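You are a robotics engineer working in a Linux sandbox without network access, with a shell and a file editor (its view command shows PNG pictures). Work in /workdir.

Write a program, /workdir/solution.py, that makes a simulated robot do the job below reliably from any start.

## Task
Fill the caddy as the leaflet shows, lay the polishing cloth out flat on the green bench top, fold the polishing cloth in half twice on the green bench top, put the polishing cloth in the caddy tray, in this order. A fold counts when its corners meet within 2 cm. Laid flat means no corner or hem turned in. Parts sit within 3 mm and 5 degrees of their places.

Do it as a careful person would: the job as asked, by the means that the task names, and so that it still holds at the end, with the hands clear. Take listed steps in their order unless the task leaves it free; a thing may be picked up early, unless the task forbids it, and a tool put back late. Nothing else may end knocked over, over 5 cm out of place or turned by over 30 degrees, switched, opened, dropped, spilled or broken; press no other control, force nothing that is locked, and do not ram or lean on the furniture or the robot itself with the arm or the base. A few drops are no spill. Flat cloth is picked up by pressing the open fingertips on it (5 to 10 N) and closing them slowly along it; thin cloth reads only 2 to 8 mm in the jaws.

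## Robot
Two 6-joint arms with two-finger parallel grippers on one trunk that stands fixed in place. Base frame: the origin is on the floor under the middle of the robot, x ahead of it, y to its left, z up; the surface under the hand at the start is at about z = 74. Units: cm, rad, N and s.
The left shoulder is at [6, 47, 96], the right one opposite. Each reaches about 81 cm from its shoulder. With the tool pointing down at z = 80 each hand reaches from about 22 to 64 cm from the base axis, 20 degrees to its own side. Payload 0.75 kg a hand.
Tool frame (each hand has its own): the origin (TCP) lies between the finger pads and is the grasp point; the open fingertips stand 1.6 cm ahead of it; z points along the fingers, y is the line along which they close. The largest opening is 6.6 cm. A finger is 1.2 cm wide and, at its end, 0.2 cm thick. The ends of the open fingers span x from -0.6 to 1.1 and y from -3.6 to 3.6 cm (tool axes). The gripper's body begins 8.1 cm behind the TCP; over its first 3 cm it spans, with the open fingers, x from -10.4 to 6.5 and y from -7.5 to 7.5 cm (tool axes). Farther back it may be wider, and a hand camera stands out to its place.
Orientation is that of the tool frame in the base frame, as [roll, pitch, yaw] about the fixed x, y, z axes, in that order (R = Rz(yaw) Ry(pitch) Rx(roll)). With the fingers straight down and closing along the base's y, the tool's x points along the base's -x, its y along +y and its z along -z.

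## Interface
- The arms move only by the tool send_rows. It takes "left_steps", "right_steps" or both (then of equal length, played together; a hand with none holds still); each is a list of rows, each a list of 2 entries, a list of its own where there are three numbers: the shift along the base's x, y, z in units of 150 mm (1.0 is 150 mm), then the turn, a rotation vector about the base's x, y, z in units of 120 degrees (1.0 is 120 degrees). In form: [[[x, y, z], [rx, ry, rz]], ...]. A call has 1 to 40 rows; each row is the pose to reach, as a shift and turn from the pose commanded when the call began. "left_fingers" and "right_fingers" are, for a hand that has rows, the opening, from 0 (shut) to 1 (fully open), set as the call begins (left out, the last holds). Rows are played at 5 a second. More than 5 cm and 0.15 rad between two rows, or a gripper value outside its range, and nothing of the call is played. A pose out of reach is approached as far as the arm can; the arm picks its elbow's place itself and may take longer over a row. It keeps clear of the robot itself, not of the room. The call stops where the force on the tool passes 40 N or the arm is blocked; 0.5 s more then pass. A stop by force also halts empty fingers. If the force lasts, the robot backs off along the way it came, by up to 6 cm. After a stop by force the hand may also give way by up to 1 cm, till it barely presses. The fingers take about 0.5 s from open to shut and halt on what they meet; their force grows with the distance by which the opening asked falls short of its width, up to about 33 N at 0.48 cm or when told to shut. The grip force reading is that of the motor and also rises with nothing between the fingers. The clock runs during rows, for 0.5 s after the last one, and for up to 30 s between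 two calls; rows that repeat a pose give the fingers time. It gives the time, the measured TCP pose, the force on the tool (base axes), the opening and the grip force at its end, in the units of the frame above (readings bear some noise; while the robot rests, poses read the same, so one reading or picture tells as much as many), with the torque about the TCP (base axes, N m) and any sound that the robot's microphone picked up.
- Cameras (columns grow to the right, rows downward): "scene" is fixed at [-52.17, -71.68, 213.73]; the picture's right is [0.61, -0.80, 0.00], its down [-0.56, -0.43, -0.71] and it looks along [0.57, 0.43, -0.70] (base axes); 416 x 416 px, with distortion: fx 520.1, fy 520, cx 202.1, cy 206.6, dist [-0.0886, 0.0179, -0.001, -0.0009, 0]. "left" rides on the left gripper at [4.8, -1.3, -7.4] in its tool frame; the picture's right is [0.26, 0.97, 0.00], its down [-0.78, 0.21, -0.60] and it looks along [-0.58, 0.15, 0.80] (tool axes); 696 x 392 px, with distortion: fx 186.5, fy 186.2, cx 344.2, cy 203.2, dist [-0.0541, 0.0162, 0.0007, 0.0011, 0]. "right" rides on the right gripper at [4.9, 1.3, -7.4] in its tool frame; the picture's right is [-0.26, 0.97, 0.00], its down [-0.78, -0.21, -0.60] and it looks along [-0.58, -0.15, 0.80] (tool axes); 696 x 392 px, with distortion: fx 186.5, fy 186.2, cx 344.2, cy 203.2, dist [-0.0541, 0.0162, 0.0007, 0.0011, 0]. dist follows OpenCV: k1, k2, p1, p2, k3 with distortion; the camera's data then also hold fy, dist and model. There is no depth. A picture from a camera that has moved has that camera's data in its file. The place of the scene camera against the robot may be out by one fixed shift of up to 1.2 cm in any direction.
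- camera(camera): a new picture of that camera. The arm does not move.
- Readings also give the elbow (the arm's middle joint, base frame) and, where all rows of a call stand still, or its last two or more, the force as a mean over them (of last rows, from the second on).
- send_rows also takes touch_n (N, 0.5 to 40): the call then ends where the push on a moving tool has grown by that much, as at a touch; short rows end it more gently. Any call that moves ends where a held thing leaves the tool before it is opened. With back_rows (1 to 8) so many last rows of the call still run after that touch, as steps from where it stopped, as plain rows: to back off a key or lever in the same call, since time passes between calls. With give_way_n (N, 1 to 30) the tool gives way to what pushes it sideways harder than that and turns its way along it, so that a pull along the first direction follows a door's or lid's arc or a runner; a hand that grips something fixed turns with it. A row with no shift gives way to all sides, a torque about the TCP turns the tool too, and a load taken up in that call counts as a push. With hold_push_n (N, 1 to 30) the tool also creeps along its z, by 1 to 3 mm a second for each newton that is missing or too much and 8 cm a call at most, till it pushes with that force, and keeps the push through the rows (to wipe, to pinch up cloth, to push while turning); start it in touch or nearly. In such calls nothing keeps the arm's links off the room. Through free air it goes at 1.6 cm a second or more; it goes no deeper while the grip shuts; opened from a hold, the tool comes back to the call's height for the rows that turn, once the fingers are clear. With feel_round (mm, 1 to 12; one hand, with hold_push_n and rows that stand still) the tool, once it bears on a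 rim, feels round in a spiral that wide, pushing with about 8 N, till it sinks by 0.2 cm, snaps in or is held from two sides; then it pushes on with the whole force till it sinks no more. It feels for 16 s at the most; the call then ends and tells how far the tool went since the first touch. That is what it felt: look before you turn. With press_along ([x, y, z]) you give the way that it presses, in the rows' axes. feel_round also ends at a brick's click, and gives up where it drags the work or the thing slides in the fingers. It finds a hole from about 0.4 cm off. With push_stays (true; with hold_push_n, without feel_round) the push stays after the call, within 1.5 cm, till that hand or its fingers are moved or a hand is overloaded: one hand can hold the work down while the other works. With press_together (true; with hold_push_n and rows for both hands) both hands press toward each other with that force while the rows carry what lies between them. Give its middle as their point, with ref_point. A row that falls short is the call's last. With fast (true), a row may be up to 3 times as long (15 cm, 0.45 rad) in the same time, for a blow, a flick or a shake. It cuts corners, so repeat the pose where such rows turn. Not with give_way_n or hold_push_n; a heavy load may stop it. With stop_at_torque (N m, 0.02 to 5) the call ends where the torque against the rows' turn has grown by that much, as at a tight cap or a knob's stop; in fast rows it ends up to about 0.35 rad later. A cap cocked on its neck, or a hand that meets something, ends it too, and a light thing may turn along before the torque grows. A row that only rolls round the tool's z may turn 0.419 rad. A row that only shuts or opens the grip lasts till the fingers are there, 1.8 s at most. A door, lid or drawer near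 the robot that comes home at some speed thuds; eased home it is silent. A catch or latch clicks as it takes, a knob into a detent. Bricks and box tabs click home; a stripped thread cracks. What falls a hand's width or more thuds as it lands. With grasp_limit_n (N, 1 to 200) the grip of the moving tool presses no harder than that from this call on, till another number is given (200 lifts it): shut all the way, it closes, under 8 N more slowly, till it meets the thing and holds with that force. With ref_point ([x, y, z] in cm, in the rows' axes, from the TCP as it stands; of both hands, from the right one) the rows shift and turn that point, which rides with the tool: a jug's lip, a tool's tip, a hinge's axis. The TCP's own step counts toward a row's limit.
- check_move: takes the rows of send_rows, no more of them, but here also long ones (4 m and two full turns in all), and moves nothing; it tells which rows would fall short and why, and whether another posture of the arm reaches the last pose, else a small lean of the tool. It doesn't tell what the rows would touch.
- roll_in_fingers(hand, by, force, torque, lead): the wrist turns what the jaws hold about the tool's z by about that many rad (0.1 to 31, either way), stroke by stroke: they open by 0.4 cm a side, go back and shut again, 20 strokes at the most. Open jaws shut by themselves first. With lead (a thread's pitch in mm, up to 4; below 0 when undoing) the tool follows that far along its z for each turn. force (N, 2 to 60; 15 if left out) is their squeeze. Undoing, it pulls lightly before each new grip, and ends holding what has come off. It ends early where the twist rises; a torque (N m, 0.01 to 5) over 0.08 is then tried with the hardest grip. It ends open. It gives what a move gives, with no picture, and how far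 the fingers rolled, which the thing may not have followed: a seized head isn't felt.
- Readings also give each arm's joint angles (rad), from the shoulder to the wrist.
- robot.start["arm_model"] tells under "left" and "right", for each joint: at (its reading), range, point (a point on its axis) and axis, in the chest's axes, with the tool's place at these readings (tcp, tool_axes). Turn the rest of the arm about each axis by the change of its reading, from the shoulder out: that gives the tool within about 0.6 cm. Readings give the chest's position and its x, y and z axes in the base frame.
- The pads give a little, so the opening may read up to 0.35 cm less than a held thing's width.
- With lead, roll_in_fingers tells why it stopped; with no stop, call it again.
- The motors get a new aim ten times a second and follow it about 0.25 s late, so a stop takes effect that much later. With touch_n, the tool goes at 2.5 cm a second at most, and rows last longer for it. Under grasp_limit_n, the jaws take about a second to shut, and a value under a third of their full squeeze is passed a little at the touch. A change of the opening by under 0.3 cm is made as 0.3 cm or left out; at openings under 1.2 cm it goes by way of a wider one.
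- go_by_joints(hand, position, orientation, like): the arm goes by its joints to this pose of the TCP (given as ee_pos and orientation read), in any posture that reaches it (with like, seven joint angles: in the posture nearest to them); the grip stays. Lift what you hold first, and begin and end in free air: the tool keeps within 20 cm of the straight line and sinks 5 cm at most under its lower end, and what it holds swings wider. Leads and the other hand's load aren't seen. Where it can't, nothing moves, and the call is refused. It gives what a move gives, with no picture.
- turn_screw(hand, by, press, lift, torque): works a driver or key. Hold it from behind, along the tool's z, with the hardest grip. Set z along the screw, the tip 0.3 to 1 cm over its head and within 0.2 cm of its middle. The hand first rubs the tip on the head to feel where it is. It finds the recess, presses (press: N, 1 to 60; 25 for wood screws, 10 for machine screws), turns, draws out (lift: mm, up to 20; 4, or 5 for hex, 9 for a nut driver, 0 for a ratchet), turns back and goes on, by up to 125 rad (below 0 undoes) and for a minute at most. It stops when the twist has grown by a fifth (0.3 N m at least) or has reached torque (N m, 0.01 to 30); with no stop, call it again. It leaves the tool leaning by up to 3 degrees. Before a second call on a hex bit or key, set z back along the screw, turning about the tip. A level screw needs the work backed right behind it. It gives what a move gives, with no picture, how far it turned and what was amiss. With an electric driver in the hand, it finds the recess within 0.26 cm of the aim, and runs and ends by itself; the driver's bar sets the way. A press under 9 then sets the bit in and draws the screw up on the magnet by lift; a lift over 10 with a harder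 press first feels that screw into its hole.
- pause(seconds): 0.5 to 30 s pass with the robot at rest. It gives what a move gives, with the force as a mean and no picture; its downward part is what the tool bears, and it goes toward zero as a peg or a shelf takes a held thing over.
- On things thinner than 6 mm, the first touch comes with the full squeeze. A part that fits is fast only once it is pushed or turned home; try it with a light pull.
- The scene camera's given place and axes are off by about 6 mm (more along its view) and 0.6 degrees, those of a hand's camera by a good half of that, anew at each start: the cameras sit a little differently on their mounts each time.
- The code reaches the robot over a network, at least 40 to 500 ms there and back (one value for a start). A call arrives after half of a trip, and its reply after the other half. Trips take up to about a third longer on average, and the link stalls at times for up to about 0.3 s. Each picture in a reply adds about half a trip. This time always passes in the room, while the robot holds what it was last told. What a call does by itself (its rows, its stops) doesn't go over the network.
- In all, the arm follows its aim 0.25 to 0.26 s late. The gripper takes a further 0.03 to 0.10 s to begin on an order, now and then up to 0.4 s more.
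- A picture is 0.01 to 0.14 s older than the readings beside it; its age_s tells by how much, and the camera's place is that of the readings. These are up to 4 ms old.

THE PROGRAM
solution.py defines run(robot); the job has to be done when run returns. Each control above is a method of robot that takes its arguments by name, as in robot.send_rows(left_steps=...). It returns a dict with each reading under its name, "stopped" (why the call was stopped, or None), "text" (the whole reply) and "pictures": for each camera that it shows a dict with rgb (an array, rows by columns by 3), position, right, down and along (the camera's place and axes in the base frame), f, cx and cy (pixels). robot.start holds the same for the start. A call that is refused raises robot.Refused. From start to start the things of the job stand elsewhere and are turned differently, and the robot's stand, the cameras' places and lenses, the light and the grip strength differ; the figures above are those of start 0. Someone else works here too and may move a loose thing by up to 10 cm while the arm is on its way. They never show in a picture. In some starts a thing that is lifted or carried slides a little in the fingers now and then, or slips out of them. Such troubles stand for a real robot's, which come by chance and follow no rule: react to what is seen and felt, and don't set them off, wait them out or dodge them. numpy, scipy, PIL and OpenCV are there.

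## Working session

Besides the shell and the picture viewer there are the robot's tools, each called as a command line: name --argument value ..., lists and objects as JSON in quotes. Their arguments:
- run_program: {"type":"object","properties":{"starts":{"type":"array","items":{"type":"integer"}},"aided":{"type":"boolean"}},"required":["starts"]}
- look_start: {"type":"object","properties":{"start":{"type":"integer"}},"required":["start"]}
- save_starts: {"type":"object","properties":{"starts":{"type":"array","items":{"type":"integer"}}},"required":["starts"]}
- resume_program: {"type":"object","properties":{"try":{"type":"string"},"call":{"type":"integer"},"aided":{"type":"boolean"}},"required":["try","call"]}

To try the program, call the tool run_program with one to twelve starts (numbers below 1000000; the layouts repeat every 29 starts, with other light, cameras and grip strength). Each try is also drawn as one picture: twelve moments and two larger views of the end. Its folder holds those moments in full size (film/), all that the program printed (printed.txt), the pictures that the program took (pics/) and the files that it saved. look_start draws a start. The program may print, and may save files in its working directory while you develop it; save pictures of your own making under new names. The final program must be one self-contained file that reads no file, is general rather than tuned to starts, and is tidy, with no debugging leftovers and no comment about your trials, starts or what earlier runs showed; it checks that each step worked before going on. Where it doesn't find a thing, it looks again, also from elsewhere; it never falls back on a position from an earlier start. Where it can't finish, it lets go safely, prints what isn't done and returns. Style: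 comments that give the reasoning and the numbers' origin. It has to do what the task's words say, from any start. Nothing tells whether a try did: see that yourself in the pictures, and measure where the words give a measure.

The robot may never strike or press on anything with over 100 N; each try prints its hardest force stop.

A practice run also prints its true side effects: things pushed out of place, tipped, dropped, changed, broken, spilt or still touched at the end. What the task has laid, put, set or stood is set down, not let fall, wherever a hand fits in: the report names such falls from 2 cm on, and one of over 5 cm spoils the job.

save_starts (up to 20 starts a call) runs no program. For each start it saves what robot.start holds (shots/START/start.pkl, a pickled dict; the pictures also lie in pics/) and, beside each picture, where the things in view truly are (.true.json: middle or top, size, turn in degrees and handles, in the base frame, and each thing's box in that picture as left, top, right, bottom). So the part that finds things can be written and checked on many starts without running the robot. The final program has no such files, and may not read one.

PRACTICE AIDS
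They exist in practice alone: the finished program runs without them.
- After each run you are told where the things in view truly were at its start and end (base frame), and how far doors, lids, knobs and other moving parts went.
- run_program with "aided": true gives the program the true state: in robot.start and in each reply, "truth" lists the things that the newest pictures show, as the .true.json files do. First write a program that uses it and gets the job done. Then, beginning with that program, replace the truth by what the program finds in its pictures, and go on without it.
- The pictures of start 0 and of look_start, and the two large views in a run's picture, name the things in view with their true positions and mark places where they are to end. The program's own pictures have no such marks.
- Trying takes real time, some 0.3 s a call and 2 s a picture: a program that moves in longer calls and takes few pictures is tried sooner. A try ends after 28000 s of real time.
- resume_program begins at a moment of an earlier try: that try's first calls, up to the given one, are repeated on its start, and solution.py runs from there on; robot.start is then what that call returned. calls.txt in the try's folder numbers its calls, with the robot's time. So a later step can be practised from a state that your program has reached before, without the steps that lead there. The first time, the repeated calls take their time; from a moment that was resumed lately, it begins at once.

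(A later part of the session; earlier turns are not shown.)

```bash
cd /workdir; cat src/j_hands.py
```

```text
# ---------------------------------------------------------------- handling the cloth

TOUCH_Z = BENCH_Z + 0.2               # of a fingertip that touches the cloth
PINCH = 4.0                           # the opening that a pinch begins with
INSET = 1.2                           # how far inside a corner the outer fingertip stands
SCOOP = 4.5                           # the opening that a scoop begins with
BITE = SCOOP / 2 - 0.7                # of a scoop, whose outer fingertip starts 0.7 cm beside the edge
PRESS = dict(hold_push_n=7, press_along=[0, 0, -1])       # within the 5 to 10 N that cloth asks for


def on_tips(spot, rot):
    """The tool pose whose fingertips' lowest edge is at the spot."""
    return spot - rot @ [0.25 + 0.85 * np.clip(-5 * rot[2, 0], -1, 1), 0, TIP], rot


def tips_of(pose):
    return pose[0] + pose[1][:, 2] * TIP


def yaw_of(rot):
    """The heading that a tilted hand has when it is set upright."""
    return heading(turn_onto(rot[:, 2], -UP) @ rot[:, 1]) - np.pi / 2


def hands_gap(a, b):
    """The least distance between two hands at these poses."""
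    balls = hand_balls(PINCH)
    one, other = (p + balls[:, :3] @ rot.T for p, rot in (a, b))
    return (norm(one[:, None] - other) - balls[:, 3] - balls[:, 3:]).min()


def glide(end, trailing, length, drag):
    """The way to its end for a hold on hanging cloth of this length, which is laid out trailing.

    The numbers are those of a chain drawn over a rough top, so the cloth stays just taut; its
    lower edge is dragged a little as well, which rolls out what has landed turned under.
    """
    return [end + trailing * (length * ahead + drag * undragged) + UP * length * height
            for height, ahead, undragged in ((1.03, 1, 1), (0.87, 0.67, 0.7), (0.66, 0.4, 0.5),
                                             (0.38, 0.16, 0.25), (0.17, 0.05, 0.08))]


class Pinch:
    """One hand pinching the cloth near a point of its outline, where the cloth runs inward.

    With both fingertips on the cloth, the top layer comes up as a pleat. With a dip, the hand
    leans so that only its outer fingertip is down, beside the edge: that scoops up all layers.
    """

    def __init__(self, arm, tip, inward, spot, yaw, opening, dip=0.0):
        self.arm, self.tip, self.inward, self.spot = arm, tip, inward, at_height(spot, TOUCH_Z)
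        self.yaw, self.opening, self.dip = yaw, opening, dip
        across = flat(yaw + np.pi / 2)
        self.across = across if across @ inward > 0 else -across
        self.fingers = self.spot + np.outer([1, -1], self.across) * opening / 2      # inner, outer
        # The place on the flat cloth that the shut fingertips hold.
        self.hold = at_height(self.spot + self.across * SLIDE[0] if dip else self.fingers[0], BENCH_Z)
        # To reach farther, the hand tilts about the jaws' line, which keeps the fingertips' heights.
        bearing = arm.bearing(spot)
        for self.tilt in np.arange(0, 0.85, 0.07):
            self.upright = tool(yaw, self.tilt * np.sign(np.cos(yaw - bearing)))
            self.pose = self.leaning(self.spot + UP * max(np.sin(dip) * opening / 2 - 0.1, 0), dip)
            if arm.reaches(lifted(self.pose, 6)) and arm.reaches((self.pose[0] + 0.5 * flat(bearing), self.pose[1])):
                break

    def leaning(self, spot, dip, turn=0.0):
        """The hand's pose with its fingertips at the spot, leaning outward by dip and turned."""
        return on_tips(spot, rot_z(turn) @ rot_of(np.cross(self.across, UP) * dip) @ self.upright)

    def reaching(self, spot, dip):
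        """Like leaning, but leaning farther if the reach asks for it."""
        while dip < 1.2 and not self.arm.reaches(self.leaning(spot + 0.5 * self.across, dip)):
            dip += 0.03
        return self.leaning(spot, dip)

    def moved(self, tip, inward=None):
        """The same pinch for the cloth lying with its tip elsewhere, and perhaps turned."""
        turn = 0.0 if inward is None else heading(inward) - heading(self.inward)
        return Pinch(self.arm, tip, rot_z(turn) @ self.inward, tip + rot_z(turn) @ (self.spot - self.tip),
                     self.yaw + turn, self.opening, self.dip)


class Handling:
    """Looking at the cloth, pinching it up, carrying it and letting it go."""

    def __init__(self, work):
        self.work, self.rig, self.scene = work, work.rig, work.scene
        self.left, self.right = work.left, work.right

    def view_of(self, arm, target, distance=42):
        """A picture with the target in the middle of the part that the fingers leave free."""
        bearing = arm.bearing(target)
        target = at_height(target, BENCH_Z) - flat(bearing) * 0.07 * distance
        for tilt in (5, 15, 25, 35, 45, 55, 65):
            pose = aimed(target, distance, bearing, tilt)
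            if arm.reaches(pose):
                break
        self.work.go(arm, pose, opening=0, speed=26)
        self.rig.last_view = self.rig.look(arm); return self.rig.last_view  # say(
        return self.rig.look(arm)

    def survey(self, near):
        """The cloth's outline, from as many views as it takes to see all of it."""
        views, targets = [], []
        elsewhere = [np.array([x, self.scene.caddy[1] + y, BENCH_Z]) for y in (-50, -28, -72) for x in (36, 56)]
        for _ in range(8):
            targets.append(at_height(near, BENCH_Z))
            views.append(self.view_of(self.right, near))
            outline = Outline(views, self.scene)
            unseen = outline.points[outline.hidden] if outline.area > 40 else np.array(elsewhere)
            gaps = norm(unseen[:, None] - targets).min(1)
            if gaps.max(initial=0) < 5:
                break
            # Aimed beyond the hidden stretch, the next view shows what the cloth has there.
            near = unseen[gaps.argmax()] + 4 * unit(unseen[gaps.argmax()] - outline.middle) * (outline.area > 40)
        outline.views = views  # say(
        if outline.area <= 40:
            raise Trouble("the cloth was not found on the bench")
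        return outline

    def rate(self, pinch, beside=None):
        """How awkward a pinch is, perhaps beside the other hand's pose; infinite if it can't be made."""
        cost = 0.5 * posture_cost(pinch.arm, pinch.pose, 6, 0.22) + 1.5 * pinch.tilt
        cost += 0.15 * abs(wrap(pinch.yaw - pinch.arm.bearing(pinch.spot)))
        if not np.isfinite(cost) or pinch.fingers[:, 0].min() < self.scene.front + 0.5:
            return np.inf
        balls = hand_balls(pinch.opening)
        gap = self.scene.clearance([lifted(pinch.pose, 0.5)], balls[balls[:, 2] < -0.9])[0]
        if gap < 0.8 or self.scene.caddy_distance(pinch.fingers).min() < 1.2:
            return np.inf
        if beside and min(hands_gap(lifted(pinch.pose, up), beside) for up in (-2, 2)) < 3:
            return np.inf
        return cost

    def best_of(self, arm, tip, inward, spots, opening, dip=0.0, beside=None, ending=None):
        """The best pinch out of (spot, the jaws' line, cost), with the hand either way round.

        ending is the tip and inward direction that the cloth is to be laid down with.
        """
        best = (np.inf, None)
        for spot, across, cost in spots:
            for side in (1, -1):
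                pinch = Pinch(arm, tip, inward, spot, heading(across) + side * np.pi / 2, opening, dip)
                total = cost + self.rate(pinch, beside)
                if total < best[0]:
                    # It has to be possible still if the cloth is found a little farther away.
                    total += min(self.rate(pinch.moved(tip + 1.5 * flat(arm.bearing(tip)))), 3.0)
                    total += self.rate(pinch.moved(*ending)) if ending else 0
                if total < best[0]:
                    best = (total, pinch)
        if not best[1]:
            raise Trouble(f"the {arm.name} hand can't reach the cloth at {np.round(tip[:2])}")
        return best[1]

    def at_corner(self, arm, outline, tip, inward, inset=INSET, **options):
        """The best pinch with both fingertips on a corner, closing about along its middle line."""
        near = (tip + grid(*[np.arange(-9, 9.1, 0.2)] * 2, 0.0)).reshape(-1, 3)
        spots = []
        for turn in np.arange(-1.6, 1.3, 0.4):
            across = flat(heading(inward) + turn)
            fingers = near + across * PINCH / 2 * np.array([1, -1])[:, None, None]
            depth = np.minimum(outline.depth(fingers), fingers[..., 0] - self.scene.front).min(0)
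            spots.append((near[(norm(near - tip) + 10 * np.maximum(0.7 * inset - depth, 0)).argmin()], across, abs(turn)))
        return self.best_of(arm, tip, inward, spots, PINCH, **options)

    def hover(self, pinch, height=6):
        self.work.go(pinch.arm, self.scene.raised(pinch.arm, pinch.pose, height), opening=pinch.opening)
        return self.rig.look(pinch.arm)

    def press(self, pinches, opened, rows, slide=0.0, dips=(0.0, 0.0)):
        """Bear on the bench with the jaws set to a share of their opening, sliding outward by slide.

        The hands lean farther outward by dips, about their wrists, whose joints stick least.
        """
        options = dict(PRESS)
        for pinch, dip in zip(pinches, dips):
            turn = np.cross(pinch.across, UP) * dip
            shift = np.cross(turn, pinch.pose[1][:, 2] * WRIST_TO_TCP)
            options[pinch.arm.name + "_steps"] = [
                [((shift - slide * pinch.across * min(row / 3, 1)) / 15).tolist(), (turn / np.radians(120)).tolist()]
                for row in range(1, rows + 1)]
            options[pinch.arm.name + "_fingers"] = min(opened * pinch.opening / MAX_OPENING, 1.0)
        self.rig.update(self.rig.robot.send_rows(**options))
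        for pinch in pinches:
            pinch.arm.lead = np.zeros(6)
            pinch.arm.resync()
            pinch.arm.goal = pinch.arm.pose

    def lines(self, ways, speed, **options):
        """Straight moves of the hands in step, as {arm: [poses]}."""
        return self.rig.play({arm: arm.line(*poses, speed=speed) for arm, poses in ways.items()}, **options)

    def touch_down(self, pinches):
        """Come down onto the cloth from 1.2 cm above; creeping alone, a joint might stick."""
        if not all(np.isfinite(posture_cost(p.arm, p.pose, 0, 0.18)) for p in pinches):
            raise Trouble("the cloth is out of reach")
        self.lines({p.arm: [lifted(p.pose, 1.2)] for p in pinches}, 9, hold=1)
        for pinch in pinches:
            self.rig.settle(pinch.arm, lifted(pinch.pose, 1.2), 0.25, 2)
        self.lines({p.arm: [lifted(p.pose, -0.15)] for p in pinches}, 4, hold=1, free=False)

    def level(self, pinches, opened, bias=0.0):
        """Bear on the bench with both fingertips: a degree off level, one is above the thin cloth."""
        for rows in (4, 3, 3, 3):
            lines = [p.arm.pose[1][:, 1] * np.sign(p.arm.pose[1][:, 1] @ p.across) for p in pinches]
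            lacks = np.array([p.dip + bias - np.arcsin(line[2]) for p, line in zip(pinches, lines)])
            say("   level", np.degrees(lacks))
            if rows == 3 and np.abs(lacks).max() < 0.005:
                break
            self.press(pinches, opened, rows, dips=lacks * (np.abs(lacks) > 0.003))

    def pinch_up(self, *pinches, bias=0.0):
        """Press the open fingertips down, shut them along the cloth and tell whether they hold it."""
        self.touch_down(pinches)
        if pinches[0].dip:
            self.press(pinches, 1, 5, slide=-SLIDE[0])
        else:
            self.level(pinches, 1, bias)
        say("  pressed", [(p.arm.pose[0] - p.pose[0], p.arm.force[2]) for p in pinches])
        self.press(pinches, 0, 4)
        say("  shut", [(p.arm.pose[0] - p.pose[0], p.arm.width, p.arm.grip) for p in pinches])
        self.lines({p.arm: [lifted(p.pose, 2.2)] for p in pinches}, 6, hold=1)
        if pinches[0].dip: self.rig.look(pinches[0].arm)  # say(
        say("  up", [p.arm.width for p in pinches], self.rig.robot.t, true_cloth(self))
        return all(self.holds(pinch.arm) for pinch in pinches)

    def take(self, pinch, outline, radius=5.0):
        """Make a pinch where the hand's own camera shows its place to be, and return it."""
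        planned = pinch
        for bias in (0, 0.01, -0.01):       # the calibration may leave the hand half a degree off
            shift, fit = outline.shift_in(self.hover(pinch), planned.tip, radius, pinch.tip - planned.tip)
            pinch = planned.moved(planned.tip + shift)
            say("  hover", pinch.arm.name, self.rig.robot.n, shift[:2], fit, "yaw", np.degrees([pinch.yaw, pinch.tilt, heading(pinch.across) - heading(pinch.inward)]).round(), true_tip(self, pinch.tip))
            if fit < 0.3:
                raise Trouble("the cloth is not where it was")
            if self.pinch_up(pinch, bias=bias):
                return pinch
        raise Trouble("the cloth couldn't be pinched up")

    @staticmethod
    def holds(arm):
        """Empty jaws read 0.00 and one layer of the cloth 0.06 cm."""
        return 0.03 < arm.width < 2.5

    @staticmethod
    def holding(arm, spot, yaw, lean):
        """Joint angles that bring the fingertips to the spot, tilted by lean or as the reach asks."""
        bearing = arm.bearing(spot)
        best = (np.inf, None)
        for tilt in np.arange(lean, 1.9, 0.05):
            # Kept in the arm's own plane, the hand passes smoothly through the straight wrist.
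            rot = tool(bearing, tilt, np.clip(wrap(bearing - yaw), -2.7, 2.7))
            q = arm.inverse((spot - rot[:, 2] * TIP, rot))
            if q is not None and arm.within_limits(q):
                best = min(best, (tilt + 4 * max(0.7 - q[2], 0), q), key=lambda b: b[0])
        if best[1] is None:
            raise Trouble(f"the {arm.name} hand can't reach {np.round(spot)}")
        return best[1]

    def carry(self, ways, speed=14.0, hold=1, lean=0.0):
        """Lead the hands in step along {arm: [(fingertips' spot, heading), ...]}."""
        qs = {}
        for arm, way in ways.items():
            keys = np.array([[*spot, arm.bearing(spot) + wrap(turn - arm.bearing(spot)), lean]
                             for spot, turn in [(tips_of(arm.pose), yaw_of(arm.pose[1])), *way]])
            keys[0, 4] = np.arccos(np.clip(-arm.pose[1][2, 2], -1, 1))
            dense = np.vstack([np.linspace(a, b, 9)[1:] for a, b in zip(keys, keys[1:])])
            qs[arm] = np.array([arm.angles] + [self.holding(arm, key[:3], *key[3:]) for key in dense])
        spans = [[max(norm(b[0] - a[0]) / (speed / 5), norm(vector_of(b[1] @ a[1].T)) / 0.11, 1e-6)
                  for a, b in zip(map(arm.forward, q), map(arm.forward, q[1:]))] for arm, q in qs.items()]
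        ends = np.r_[0, np.cumsum(np.max(spans, axis=0))]
        shares = np.pad(np.linspace(0, ends[-1], int(ends[-1]) + 2), (3, 4), "edge")
        # Averaged over a second, the hanging cloth's period, the way doesn't set it swinging.
        paths = {arm: np.array([np.convolve(np.interp(shares, ends, column), [0.2] * 5, "valid")
                                for column in q.T]).T for arm, q in qs.items()}
        for _ in range(3):
            stopped = self.rig.play(paths, hold=hold)
            if stopped: say("  carry stopped", stopped, [(a.pose[0], a.q, a.force) for a in ways])
            if stopped != "out of reach":
                break
            # A row that falls short ends its call, but the way can be taken up from there.
            done = sum(norm((path - arm.angles)[:, [0, 1, 2, 4]]) for arm, path in paths.items()).argmin()
            paths = {arm: path[min(done + 1, len(path) - 1):] for arm, path in paths.items()}
        if stopped and any(norm(arm.pose[0] - arm.forward(q[-1])[0]) > 1.5 for arm, q in qs.items()):
            raise Trouble(f"the hands were stopped: {stopped}")
        if not all(self.holds(arm) for arm in ways):
            raise Trouble("the cloth has slipped out")

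    def undo(self, *pinches):
        """Set pinches down where they belong and open them while pressing, which draws the pleat out.

        The shut jaws hold the cloth where the inner fingertip took it, so that one is to stay put.
        """
        shut = [pinch.moved(pinch.tip + pinch.fingers[0] - pinch.spot) for pinch in pinches]
        self.touch_down(shut)
        self.level(shut, 0)
        self.press(shut, 1.1, 5, slide=0.5 + shut[0].opening / 2)
        say("  undone", [(p.arm.pose[0] - p.pose[0], p.arm.width) for p in pinches])
        self.lines({p.arm: [self.scene.raised(p.arm, p.arm.pose, 7)] for p in shut}, 10)

    def release(self, outwards, opening=2.4):
        """Open {arm: shift} and draw back by that much, which lays the pinched fold over."""
        for arm in outwards:
            self.rig.jaws(arm, opening)
        self.rig.play({arm: arm.swing(*[self.scene.raised(arm, (arm.goal[0] + way * out, arm.goal[1]), up)
                                        for out, up in ((0.6, 0.1), (1, 0.6), (1, 7))], speed=8)
                       for arm, way in outwards.items()})
SLIDE = [0.0]  # say(
```

```bash
cd /workdir; cat src/k_spread.py src/l_fold.py
```

```text
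# ---------------------------------------------------------------- spreading the cloth

NEAR_X = 28.5                         # where the spread cloth's near edge is to lie
AHEAD = np.array([1.0, 0.0, 0.0])
HANG = np.array([37.0, 0.0, 130.0])   # from here the cloth hangs within both hands' reach


def toward(degrees):
    return flat(np.radians(degrees))


class Spreading(Handling):
    """Lays the cloth out flat.

    Whatever hangs lowest is a corner, and under that hangs the opposite one. Stretched between
    the two, the cloth is laid down as a doubled triangle, whose top layer ends in a third corner.
    From two neighbouring corners it hangs open. Corners that trail as it is laid come to lie
    flat, so it is laid away from the robot first, and then back by those.
    """

    def __init__(self, work):
        super().__init__(work)
        # The cloth's left edge: clear of the caddy, and where both hands reach it.
        self.edge = min(self.scene.caddy[1] - 15, 3.0)
        self.near = np.array([48, self.scene.caddy[1] - 53, BENCH_Z])
        self.endings = [(self.spot(NEAR_X, 0, 0.1), toward(-45)), (self.spot(NEAR_X, SIDE, 0.1), toward(45))]

    def spot(self, x, across, height):
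        """A point so far to the right of the cloth's left edge and so high over the bench."""
        return np.array([x, self.edge - across, BENCH_Z + height])

    def look(self, tag=""):
        self.work.park(self.left)
        outline = self.survey(self.near)
        self.near = outline.middle
        corners, gap = outline.quadrangle()  # say(
        dump(self, outline, tag); say("LOOK", tag, self.rig.robot.n, self.rig.robot.t, len(outline.views), round(outline.area / SIDE ** 2, 3), norm(corners - np.roll(corners, 1, 0)), round(float(gap), 2), true_cloth(self))
        return outline

    def hang_up(self, outline):
        """The right hand pinches the cloth near a tip of its outline, and lifts it."""
        cells = (outline.middle + grid(*[np.arange(-24, 24.1, 0.75)] * 2, 0.0)).reshape(-1, 3)
        tips = np.array([tip for _, tip, _, _ in outline.corners()] or [outline.middle])
        costs = 3 * np.maximum(2.8 - outline.depth(cells), 0) + norm(cells[:, None] - tips).min(1)
        costs += np.maximum(norm((cells - self.right.shoulder)[:, :2]) - 56, 0) - 0.5 * norm(cells - outline.middle)
        costs += 3 * np.maximum(6 - self.scene.caddy_distance(cells), 0) + 3 * np.maximum(self.scene.front + 4 - cells[:, 0], 0)
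        spot = cells[costs.argmin()]
        inward = unit(outline.middle - spot + 0.01 * AHEAD)
        lines = [(spot, flat(heading(inward) + turn), abs(turn)) for turn in (0, 0.5, -0.5, 1, -1)]
        pinch = self.best_of(self.right, spot, inward, lines, 5.0)
        self.work.go(self.right, self.scene.raised(self.right, pinch.pose, 12), opening=pinch.opening)
        say("  heap", true_tip(self, spot))
        if not self.pinch_up(pinch):
            raise Trouble("the cloth couldn't be pinched up")
        self.carry({self.right: [(at_height(0.8 * spot + 0.2 * HANG, 108), pinch.yaw),
                                 (HANG, self.right.bearing(HANG) + np.pi / 2)]}, 18)

    def go_round(self, arm, turn):
        """Move the level, open hand on an arc round the hanging cloth, to point at it from there."""
        now = wrap(heading(arm.pose[1][:, 2]) - arm.bearing(HANG))
        turns = np.linspace(now, turn, 2 + int(abs(turn - now) / 0.2))[1:]
        self.rig.move(arm, *[aimed(at_height(HANG, 94), 18, arm.bearing(HANG) + t, 90) for t in turns], speed=25, hold=2)

    def look_round(self, arm, holder):
        """The cloth hanging from the other hand, seen from straight on and from both sides."""
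        self.work.go(arm, aimed(at_height(HANG, 94), 18, arm.bearing(HANG), 90), opening=MAX_OPENING)
        views = [self.rig.look(arm)]
        for side in (-1, 1):
            self.go_round(arm, side * arm.side * np.pi / 4)
            views.append(self.rig.look(arm))
        hanging = Hanging(views, tips_of(holder.pose))
        say("HANG", arm.name, self.rig.robot.n, self.rig.robot.t, hanging.length, hanging.tip, true_cloth(self))
        if hanging.tip[2] < 102.5 or holder.pose[0][2] < HANG[2] - 5:
            return hanging
        # Seen from far below, a tip can't be told from what hangs in front of it.
        self.carry({holder: [(HANG - 12 * UP, yaw_of(holder.pose[1]))]})
        return self.look_round(arm, holder)

    def take_tip(self, arm, hanging):
        """Shut the level jaws on the hanging cloth's lowest tip, and tell whether they hold it."""
        tail, point = hanging.section(3.0, 5), hanging.section(1.6, 3).mean(0)
        yaw = min(arm.bearing(HANG) + np.radians([45, -45]), key=lambda a: np.ptp(tail @ flat(a + np.pi / 2)))
        self.go_round(arm, yaw - arm.bearing(HANG))
        # Low down the wrist has to clear the robot's platform, higher up its straight posture.
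        before, pose = (aimed(point, short, yaw, 75 + 1.2 * (point[2] - 88)) for short in (9, 0))
        self.rig.move(arm, before)
        self.rig.move(arm, pose, speed=10, hold=2)
        self.rig.shut(arm)
        say("  grip", arm.name, self.rig.robot.n, np.degrees(yaw).round(), arm.pose[0], arm.pose[0] - pose[0], arm.width, true_near(self, arm))
        if self.holds(arm):
            self.rig.move(arm, (pose[0], rot_z(arm.bearing(pose[0]) - yaw) @ pose[1]))
            return True
        self.rig.move(arm, before, opening=MAX_OPENING)
        self.go_round(arm, 0)
        return False

    def pass_on(self, arm, other, length):
        """The hand that holds the tip lifts it, as the other one lets go."""
        # The old hold goes round and down to its own side first, so that the cloth doesn't fall far.
        spots = np.linspace(tips_of(arm.pose), at_height(HANG, 110), 4)[1:]
        aparts = min(0.88 * length, 27) * unit([[0, other.side, up] for up in (0.7, 0.1, -0.4)])
        self.carry({arm: [(spot, arm.bearing(spot)) for spot in spots],
                    other: [(spot, other.bearing(spot)) for spot in spots + aparts]}, 18, lean=0.6)
        self.rig.jaws(other, MAX_OPENING)
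        self.rig.swing(other, (other.pose[0] - 12 * flat(other.bearing(HANG)) + 3 * UP, other.pose[1]))
        # From jaws that lie one above the other, the cloth hangs straightest.
        self.carry({arm: [(HANG, arm.bearing(HANG) - arm.side * np.pi / 2)]}, 12, hold=3)

    def take_diagonal(self):
        """Pass the cloth from hand to hand till they hold opposite corners; return how far apart."""
        free, holder = self.left, self.right
        for enough in (35, 35, 34, 33, 32, 32):
            hanging = self.look_round(free, holder)
            if self.take_tip(free, hanging):
                # From a corner it hangs 44 cm long, less the grip and its own curling.
                if hanging.length > enough:
                    return min(hanging.length + 0.5, 38.5)
                self.pass_on(free, holder, hanging.length)
                free, holder = holder, free
        raise Trouble("two opposite corners were not found")

    def bring_both(self, ends, yaws, rises=(0.25, 0.55, 0.85, 1), shares=(0, 0.15, 0.55, 1), lean=0.0):
        """Bring both hands to their ends, upward first, with the cloth between them kept as taut."""
        starts, ends = np.array([tips_of(arm.pose) for arm in self.rig.arms]), np.array(ends)
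        lines = np.array([starts[1] - starts[0], ends[1] - ends[0]])
        ways = {}
        for arm, start, end, yaw, side in zip(self.rig.arms, starts, ends, yaws, (-1, 1)):
            first = wrap(yaw_of(arm.pose[1]) - arm.bearing(start)) + arm.bearing(start)
            last = wrap(yaw - arm.bearing(end)) + arm.bearing(end)
            ways[arm] = []
            for share, rise in zip(shares, rises):
                middle = starts.mean(0) + (ends - starts).mean(0) * [share, share, rise]
                half = unit([1 - share, share] @ unit(lines)) * ([1 - share, share] @ norm(lines)) / 2
                ways[arm].append((middle + side * half, first + (last - first) * share))
        self.carry(ways, 16, hold=4, lean=lean)
        say("  hang", self.rig.robot.t, np.degrees(yaws).round(), norm(lines[1]), true_cloth(self))

    def lay(self, ways, yaws, lean=0.0):
        """Lift the cloth till it hangs clear over the start of both hands' ways, and lead it along them."""
        self.bring_both([way[0] + 3 * UP for way in ways], yaws, lean=lean)
        self.rig.look()  # say(
        self.carry({arm: [(spot, yaw) for spot in way] for arm, way, yaw in zip(self.rig.arms, ways, yaws)}, 11, lean=lean)
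        say("  laid", true_cloth(self))

    def lay_triangle(self, span):
        """Stretch the diagonal and lay the two halves on each other; the left hand keeps hold."""
        yaws, steps = (-np.pi / 2, np.pi / 2), (0.25, 0.5, 0.75, 1)
        self.bring_both([self.spot(44, 1.5 + across, 35) for across in (0, span)], yaws, steps, steps)
        ways = [glide(self.spot(30, 1.5 + across, 0), AHEAD, 24, 3) for across in (0, span)]
        self.carry({arm: [(spot, yaw) for spot in (way[0] + 4 * UP, *way)]
                    for arm, way, yaw in zip(self.rig.arms, ways, yaws)}, 12, lean=0.35)
        self.release({self.right: 3 * toward(-90)})
        return self.spot(50, 1.5 + span / 2, 0)

    def take_apex(self, near):
        """The right hand pinches the triangle's top layer, which may end 7 cm short of the lower one."""
        outline = Outline([self.view_of(self.right, near - 3 * AHEAD, 30)], self.scene)
        outline.views = [self.rig.last_view]; dump(self, outline, "apex"); say("APEX", self.rig.robot.n, self.rig.robot.t, true_cloth(self))
        points = outline.points[np.abs(outline.points[:, 1] - near[1]) < 13]
        if outline.area < 150 or not len(points):
            raise Trouble("the cloth's free corners were not seen")
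        tip = points[points[:, 0].argmax()]
        spot = tip - AHEAD * np.clip(tip[0] - 36.5, 6.5, 10)
        spots = [(spot, flat(turn), 0.5 * abs(turn)) for turn in np.arange(-1.2, 1.3, 0.4)]
        return self.take(self.best_of(self.right, tip, -AHEAD, spots, PINCH, beside=self.left.pose), outline, 9.0)

    def lay_away(self, lengths, acrosses, yaws):
        """Draw the cloth out away from the robot, from so far below each hand and right of its edge.

        Its lower end is let down in front of the bench, whose edge then combs the corners out.
        The hands stop short of the bottles, at a height that has the near hem well on the bench.
        """
        front = self.scene.front
        ways = [[self.spot(x, 1 + across, max(length - less, 5))
                 for x, less in ((front - 3.3, 1), (front - 3.3, 9), (33, 14), (44, 17), (53, 17.5))]
                + [self.spot(51.5, 1 + across, 5)] for length, across in zip(lengths, acrosses)]
        self.lay(ways, yaws, 0.25)
        self.release({arm: AHEAD for arm in self.rig.arms}, 3.0)
        self.near = self.spot(41, SIDE / 2, 0)

    def near_corners(self, outline):
        """The outline's near left and near right tip, each as doubt, tip and inward direction."""
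        corners, found = outline.corners(), []
        for way in (toward(135), toward(-135)):
            point = outline.points[(outline.points @ way).argmax()]
            close = [corner[:3] for corner in corners if norm(corner[1] - point) < 3]
            found.append(close[0] if close else (9.0, point, -way))
        say("  near", [(doubt, true_tip(self, tip), round(np.degrees(heading(inward)))) for doubt, tip, inward in found], norm(found[0][1] - found[1][1]))
        return found

    def take_both(self, outline, pinches):
        """Make two pinches, one after the other, since each draws the cloth along a little."""
        return [self.take(pinch, outline) for pinch in pinches]

    def turn_round(self, outline, corners):
        """Lay the cloth away from the robot by its near tips, so that the far ones come near."""
        pinches = []
        for arm, (_, tip, inward) in zip(self.rig.arms, corners):
            pinches.append(self.at_corner(arm, outline, tip, inward, 2.2, beside=pinches and pinches[0].pose))
        # Where the holds lie on the cloth, going by its near hem and the better of its corners.
        point, hem = outline.longest_edge(-AHEAD)
        lengths = [SIDE - (pinch.hold - point) @ np.cross(UP, hem) for pinch in pinches]
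        left = corners[0][1] if corners[0][0] < corners[1][0] else corners[1][1] - SIDE * hem
        acrosses = np.array([(pinch.spot - left) @ hem for pinch in pinches])
        say("  turn", np.degrees(heading(hem)), lengths, acrosses)
        pinches = self.take_both(outline, pinches)
        self.lay_away(np.clip(lengths, 17, 29), acrosses + max(2 - acrosses[0], 0), [pinch.yaw for pinch in pinches])

    def lay_flat(self, outline, corners):
        """Let the cloth hang from its near hem and draw it out toward the robot."""
        pinches, (variant, opening, gap, SLIDE[0], dip) = [], HOLDS[0]
        hem = unit(corners[1][1] - corners[0][1])
        square = np.cross(UP, hem)
        for arm, (_, tip, _), ending in zip(self.rig.arms, corners, self.endings):
            along = hem * arm.side
            options = dict(beside=pinches and pinches[0].pose, ending=ending)
            edge = outline.points[norm(outline.points - tip - along * 2.5).argmin()]
            pinches.append(self.best_of(arm, tip, unit(along + square), [(edge + square * (opening / 2 - gap), square, 0)], opening, dip, **options))
        laid = [pinch.moved(*ending) for pinch, ending in zip(self.take_both(outline, pinches), self.endings)]
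        self.lay([glide(p.hold, AHEAD, NEAR_X + SIDE - p.hold[0], 4.5) for p in laid], [p.yaw for p in laid])
        if variant == "scoop":
            self.lines({p.arm: [p.leaning(p.hold + UP * 0.6 - 0.5 * p.across, 0.2)] for p in laid}, 6, hold=1)
            say("  down", true_cloth(self))
            self.release({p.arm: -1.5 * p.across for p in laid})
        else:
            self.undo(*laid)
        self.near = self.spot(NEAR_X + 14, SIDE / 2, 0)
        SLIDE[0] = 0  # say(

    def open_out(self, outline):
        """Get from any heap to the cloth lying open."""
        self.hang_up(outline)
        pinch = self.take_apex(self.lay_triangle(self.take_diagonal()))
        span = max(norm(tips_of(self.left.pose) - tips_of(self.right.pose)), 22)
        self.lay_away([SIDE - 2, SIDE - 6], [2, 1.5 + span], (-np.pi / 2, pinch.yaw))

    @staticmethod
    def lies_flat(outline):
        corners, gap = outline.quadrangle()
        return gap < 1.1 and np.abs(norm(corners - np.roll(corners, 1, 0)) - SIDE).max() < 1.3

    def spread(self):
        """Work on the cloth till it lies flat, and return its outline."""
        last, troubles = None, 0
        for _ in range(14):
            outline = self.look(last.__name__ if last else "heap")
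            if last == self.lay_flat: say("FLAT", self.lies_flat(outline), HOLDS)
            if self.lies_flat(outline) and self.rig.robot.t > LIMIT[1]:
                return outline
            if self.rig.robot.t > LIMIT[0]: return outline  # say(
            corners = self.near_corners(outline)
            apart = norm(corners[0][1] - corners[1][1])
            try:
                if outline.area < 0.55 * SIDE ** 2 or not 18 < apart < SIDE + 2 or troubles > 1:
                    last = self.open_out
                    self.open_out(outline)
                elif not troubles and apart > SIDE - 1.5 and all(
                        doubt < 1.2 and tip[0] > self.scene.front + 2.2 for doubt, tip, _ in corners):
                    last = self.lay_flat
                    self.lay_flat(outline, corners)
                else:
                    last = self.turn_round
                    self.turn_round(outline, corners)
                troubles = 0
            except Trouble as trouble:
                say("TROUBLE", trouble)
                last, troubles = self.let_go, troubles + 1
                self.let_go()
        raise Trouble("the cloth wouldn't lie flat")

    def let_go(self):
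        """After a mishap: lower what is still held onto the bench, open the jaws and rise."""
        holders = [arm for arm in self.rig.arms if self.holds(arm)]
        # One hand is enough to lower the cloth, and two might pull against each other.
        for arm in sorted(self.rig.arms, key=lambda arm: arm in holders[-1:]):
            if arm in holders[-1:]:
                p = tips_of(arm.pose)
                spot = np.array([np.clip(p[0], 35, 45), min(p[1], self.edge - 12), BENCH_Z + 3])
                try:
                    self.carry({arm: [(at_height(spot, np.clip(p[2], spot[2], 118)), arm.bearing(spot)), (spot, arm.bearing(spot))]})
                except Trouble:
                    pass
                self.near = spot
            self.rig.jaws(arm, 4.0)
            if arm.pose[0][2] < ABOVE_ALL:
                self.rig.swing(arm, self.scene.raised(arm, arm.pose, ABOVE_ALL - arm.pose[0][2]), speed=12)
            self.work.park(arm)
HOLDS, LIMIT = [("scoop", 4.5, 0.7, 0, 0.17)], [1e9, 0]  # say(


# ---------------------------------------------------------------- folding the cloth

class Folding(Spreading):
    """Folds the spread cloth twice and lays it in the tray; no corner is touched or creased."""

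    def sighted(self, pinch, outline, ends):
        """The pinch, moved to where the hand's own camera shows its side of the cloth to be."""
        if not np.isfinite(self.rate(pinch)):
            raise Trouble(f"the {pinch.arm.name} hand can't reach the cloth's middle")
        view = self.hover(pinch, 8)
        shifts, fits = zip(*(outline.shift_in(view, end, 13.0) for end in ends))
        if min(fits) < 0.5:
            raise Trouble("the cloth is not where it was")
        line = unit(ends[1] - ends[0])
        aside = outline.shift_in(view, pinch.tip, 6.0)[0] @ pinch.inward
        say("  sighted", pinch.arm.name, self.rig.robot.n, shifts[0][:2], shifts[1][:2], aside, fits, pinch.spot, np.degrees(pinch.tilt))
        return pinch.moved(pinch.tip + line * (np.mean(shifts, axis=0) @ line) + pinch.inward * aside)

    def fold_once(self, outline):
        """Pinch the cloth up by the middles of its side hems, and lay it down toward the robot.

        Its halves hang side by side and are drawn out on each other.
        """
        corners, opening = outline.quadrangle()[0], 4.5
        middles = [far + unit(near - far) * SIDE / 2 for near, far in (corners[[0, 3]], corners[[1, 2]])]
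        line, pinches = unit(middles[1] - middles[0]), []
        for i, arm in enumerate(self.rig.arms):
            inward = line * arm.side
            pinch = Pinch(arm, middles[i], inward, middles[i] + inward * 1.4, heading(line), opening)
            pinches.append(self.sighted(pinch, outline, corners[[i, 3 - i]]))
        if not self.pinch_up(*pinches):
            raise Trouble("the cloth's sides couldn't be pinched up")
        length, span = (SIDE - opening) / 2, norm(pinches[1].spot - pinches[0].spot)
        ends = [self.spot(34, 2.5 + across, 0) for across in (0, span)]
        self.lay([glide(end, AHEAD, length, 3) + [end + 0.9 * UP] for end in ends], (0, 0))
        self.release({arm: -3 * AHEAD for arm in self.rig.arms})
        self.near = self.spot(38, 18, 0)

    def scoop_side(self, arm, outline, side, dip):
        """Scoop up the middle of the cloth's near or right side; return that pinch and the way across."""
        corners = np.roll(outline.quadrangle()[0], -side, 0)
        near, far = corners[:2].mean(0), corners[2:].mean(0)
        square = np.cross(UP, unit(corners[1] - corners[0]))
        spot = near + square * (np.cos(dip) * SCOOP / 2 - 0.7)
        pinch = self.best_of(arm, near, square, [(spot, square, 0)], SCOOP, dip)
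        return self.take(pinch, outline, 11.0), far - near

    def fold_again(self, outline):
        """The right hand leads the strip's right end over onto its left end."""
        arm = self.right
        pinch, strip = self.scoop_side(arm, outline, 1, 0.17)
        way, radius = unit(strip), norm(strip) / 2 - BITE - 0.15
        # A flat arc leaves the lower half where it lies. The hand leans only about the edge that
        # it holds, so that this edge stays level.
        lean, poses = -0.05, []
        for share in np.linspace(0, 1, 10)[1:]:
            spot = pinch.hold + way * radius * (1 - np.cos(np.pi * share)) + UP * (0.9 + 0.8 * radius * np.sin(np.pi * share))
            poses.append(pinch.reaching(spot, pinch.dip + (lean - pinch.dip) * share))
        self.rig.move(arm, *poses, speed=9, hold=1)
        say("  over", arm.pose[0] - poses[-1][0], arm.width, true_cloth(self))
        if not self.holds(arm):
            raise Trouble("the cloth has slipped out")
        opened, brushed, away = (pinch.reaching(spot + way * along + UP * up, lean)
                                 for along, up in ((1, 0.3), (1 + BRUSH[0], 0.6), (BRUSH[0], 6)))
        self.rig.move(arm, opened, opening=2.4, speed=6, hold=2)
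        say("  open", true_cloth(self))
        self.rig.move(arm, brushed, away, speed=7)
        self.near = pinch.tip + 0.75 * strip

    def put_in_tray(self, outline):
        """The left hand takes the folded cloth by its near side and draws it out in the tray."""
        arm = self.left
        self.work.park(self.right)
        pinch, depth = self.scoop_side(arm, outline, 0, 0.2)
        turn = wrap(self.scene.caddy[2] - heading(pinch.across), np.pi / 2)
        way, length = rot_z(turn) @ pinch.across, norm(depth) - BITE
        end = in_caddy(self.scene.caddy, (TRAY_X, 0, CADDY_FLOOR)) - way * (norm(depth) / 2 - BITE)
        spots = glide(end, way, length, 2) + [end + UP * 0.9]
        high = UP * (length + CADDY_TOP + 2)
        self.rig.move(arm, pinch.reaching(pinch.hold + pinch.across + 0.4 * high, pinch.dip), pinch.reaching(pinch.hold + 3 * pinch.across + high, pinch.dip),
                      pinch.leaning(at_height(spots[0], BENCH_Z) + high, 0.2, turn), speed=9, hold=5)
        say("  over tray", arm.width, true_cloth(self)); self.rig.look()  # say(
        if not self.holds(arm):
            raise Trouble("the cloth has slipped out")
        self.rig.move(arm, *[pinch.leaning(spot, 0.2, turn) for spot in spots], speed=7, hold=1)
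        say("  placed", true_cloth(self))  # say(
        self.rig.jaws(arm, 2.0)
        self.rig.move(arm, pinch.leaning(spots[-1] - way * 0.8 + UP * 1.5, 0.2, turn), pinch.leaning(spots[-1] - way * 2 + UP * 9, 0.2, turn), speed=7)
BRUSH = [0.0]  # say(
```

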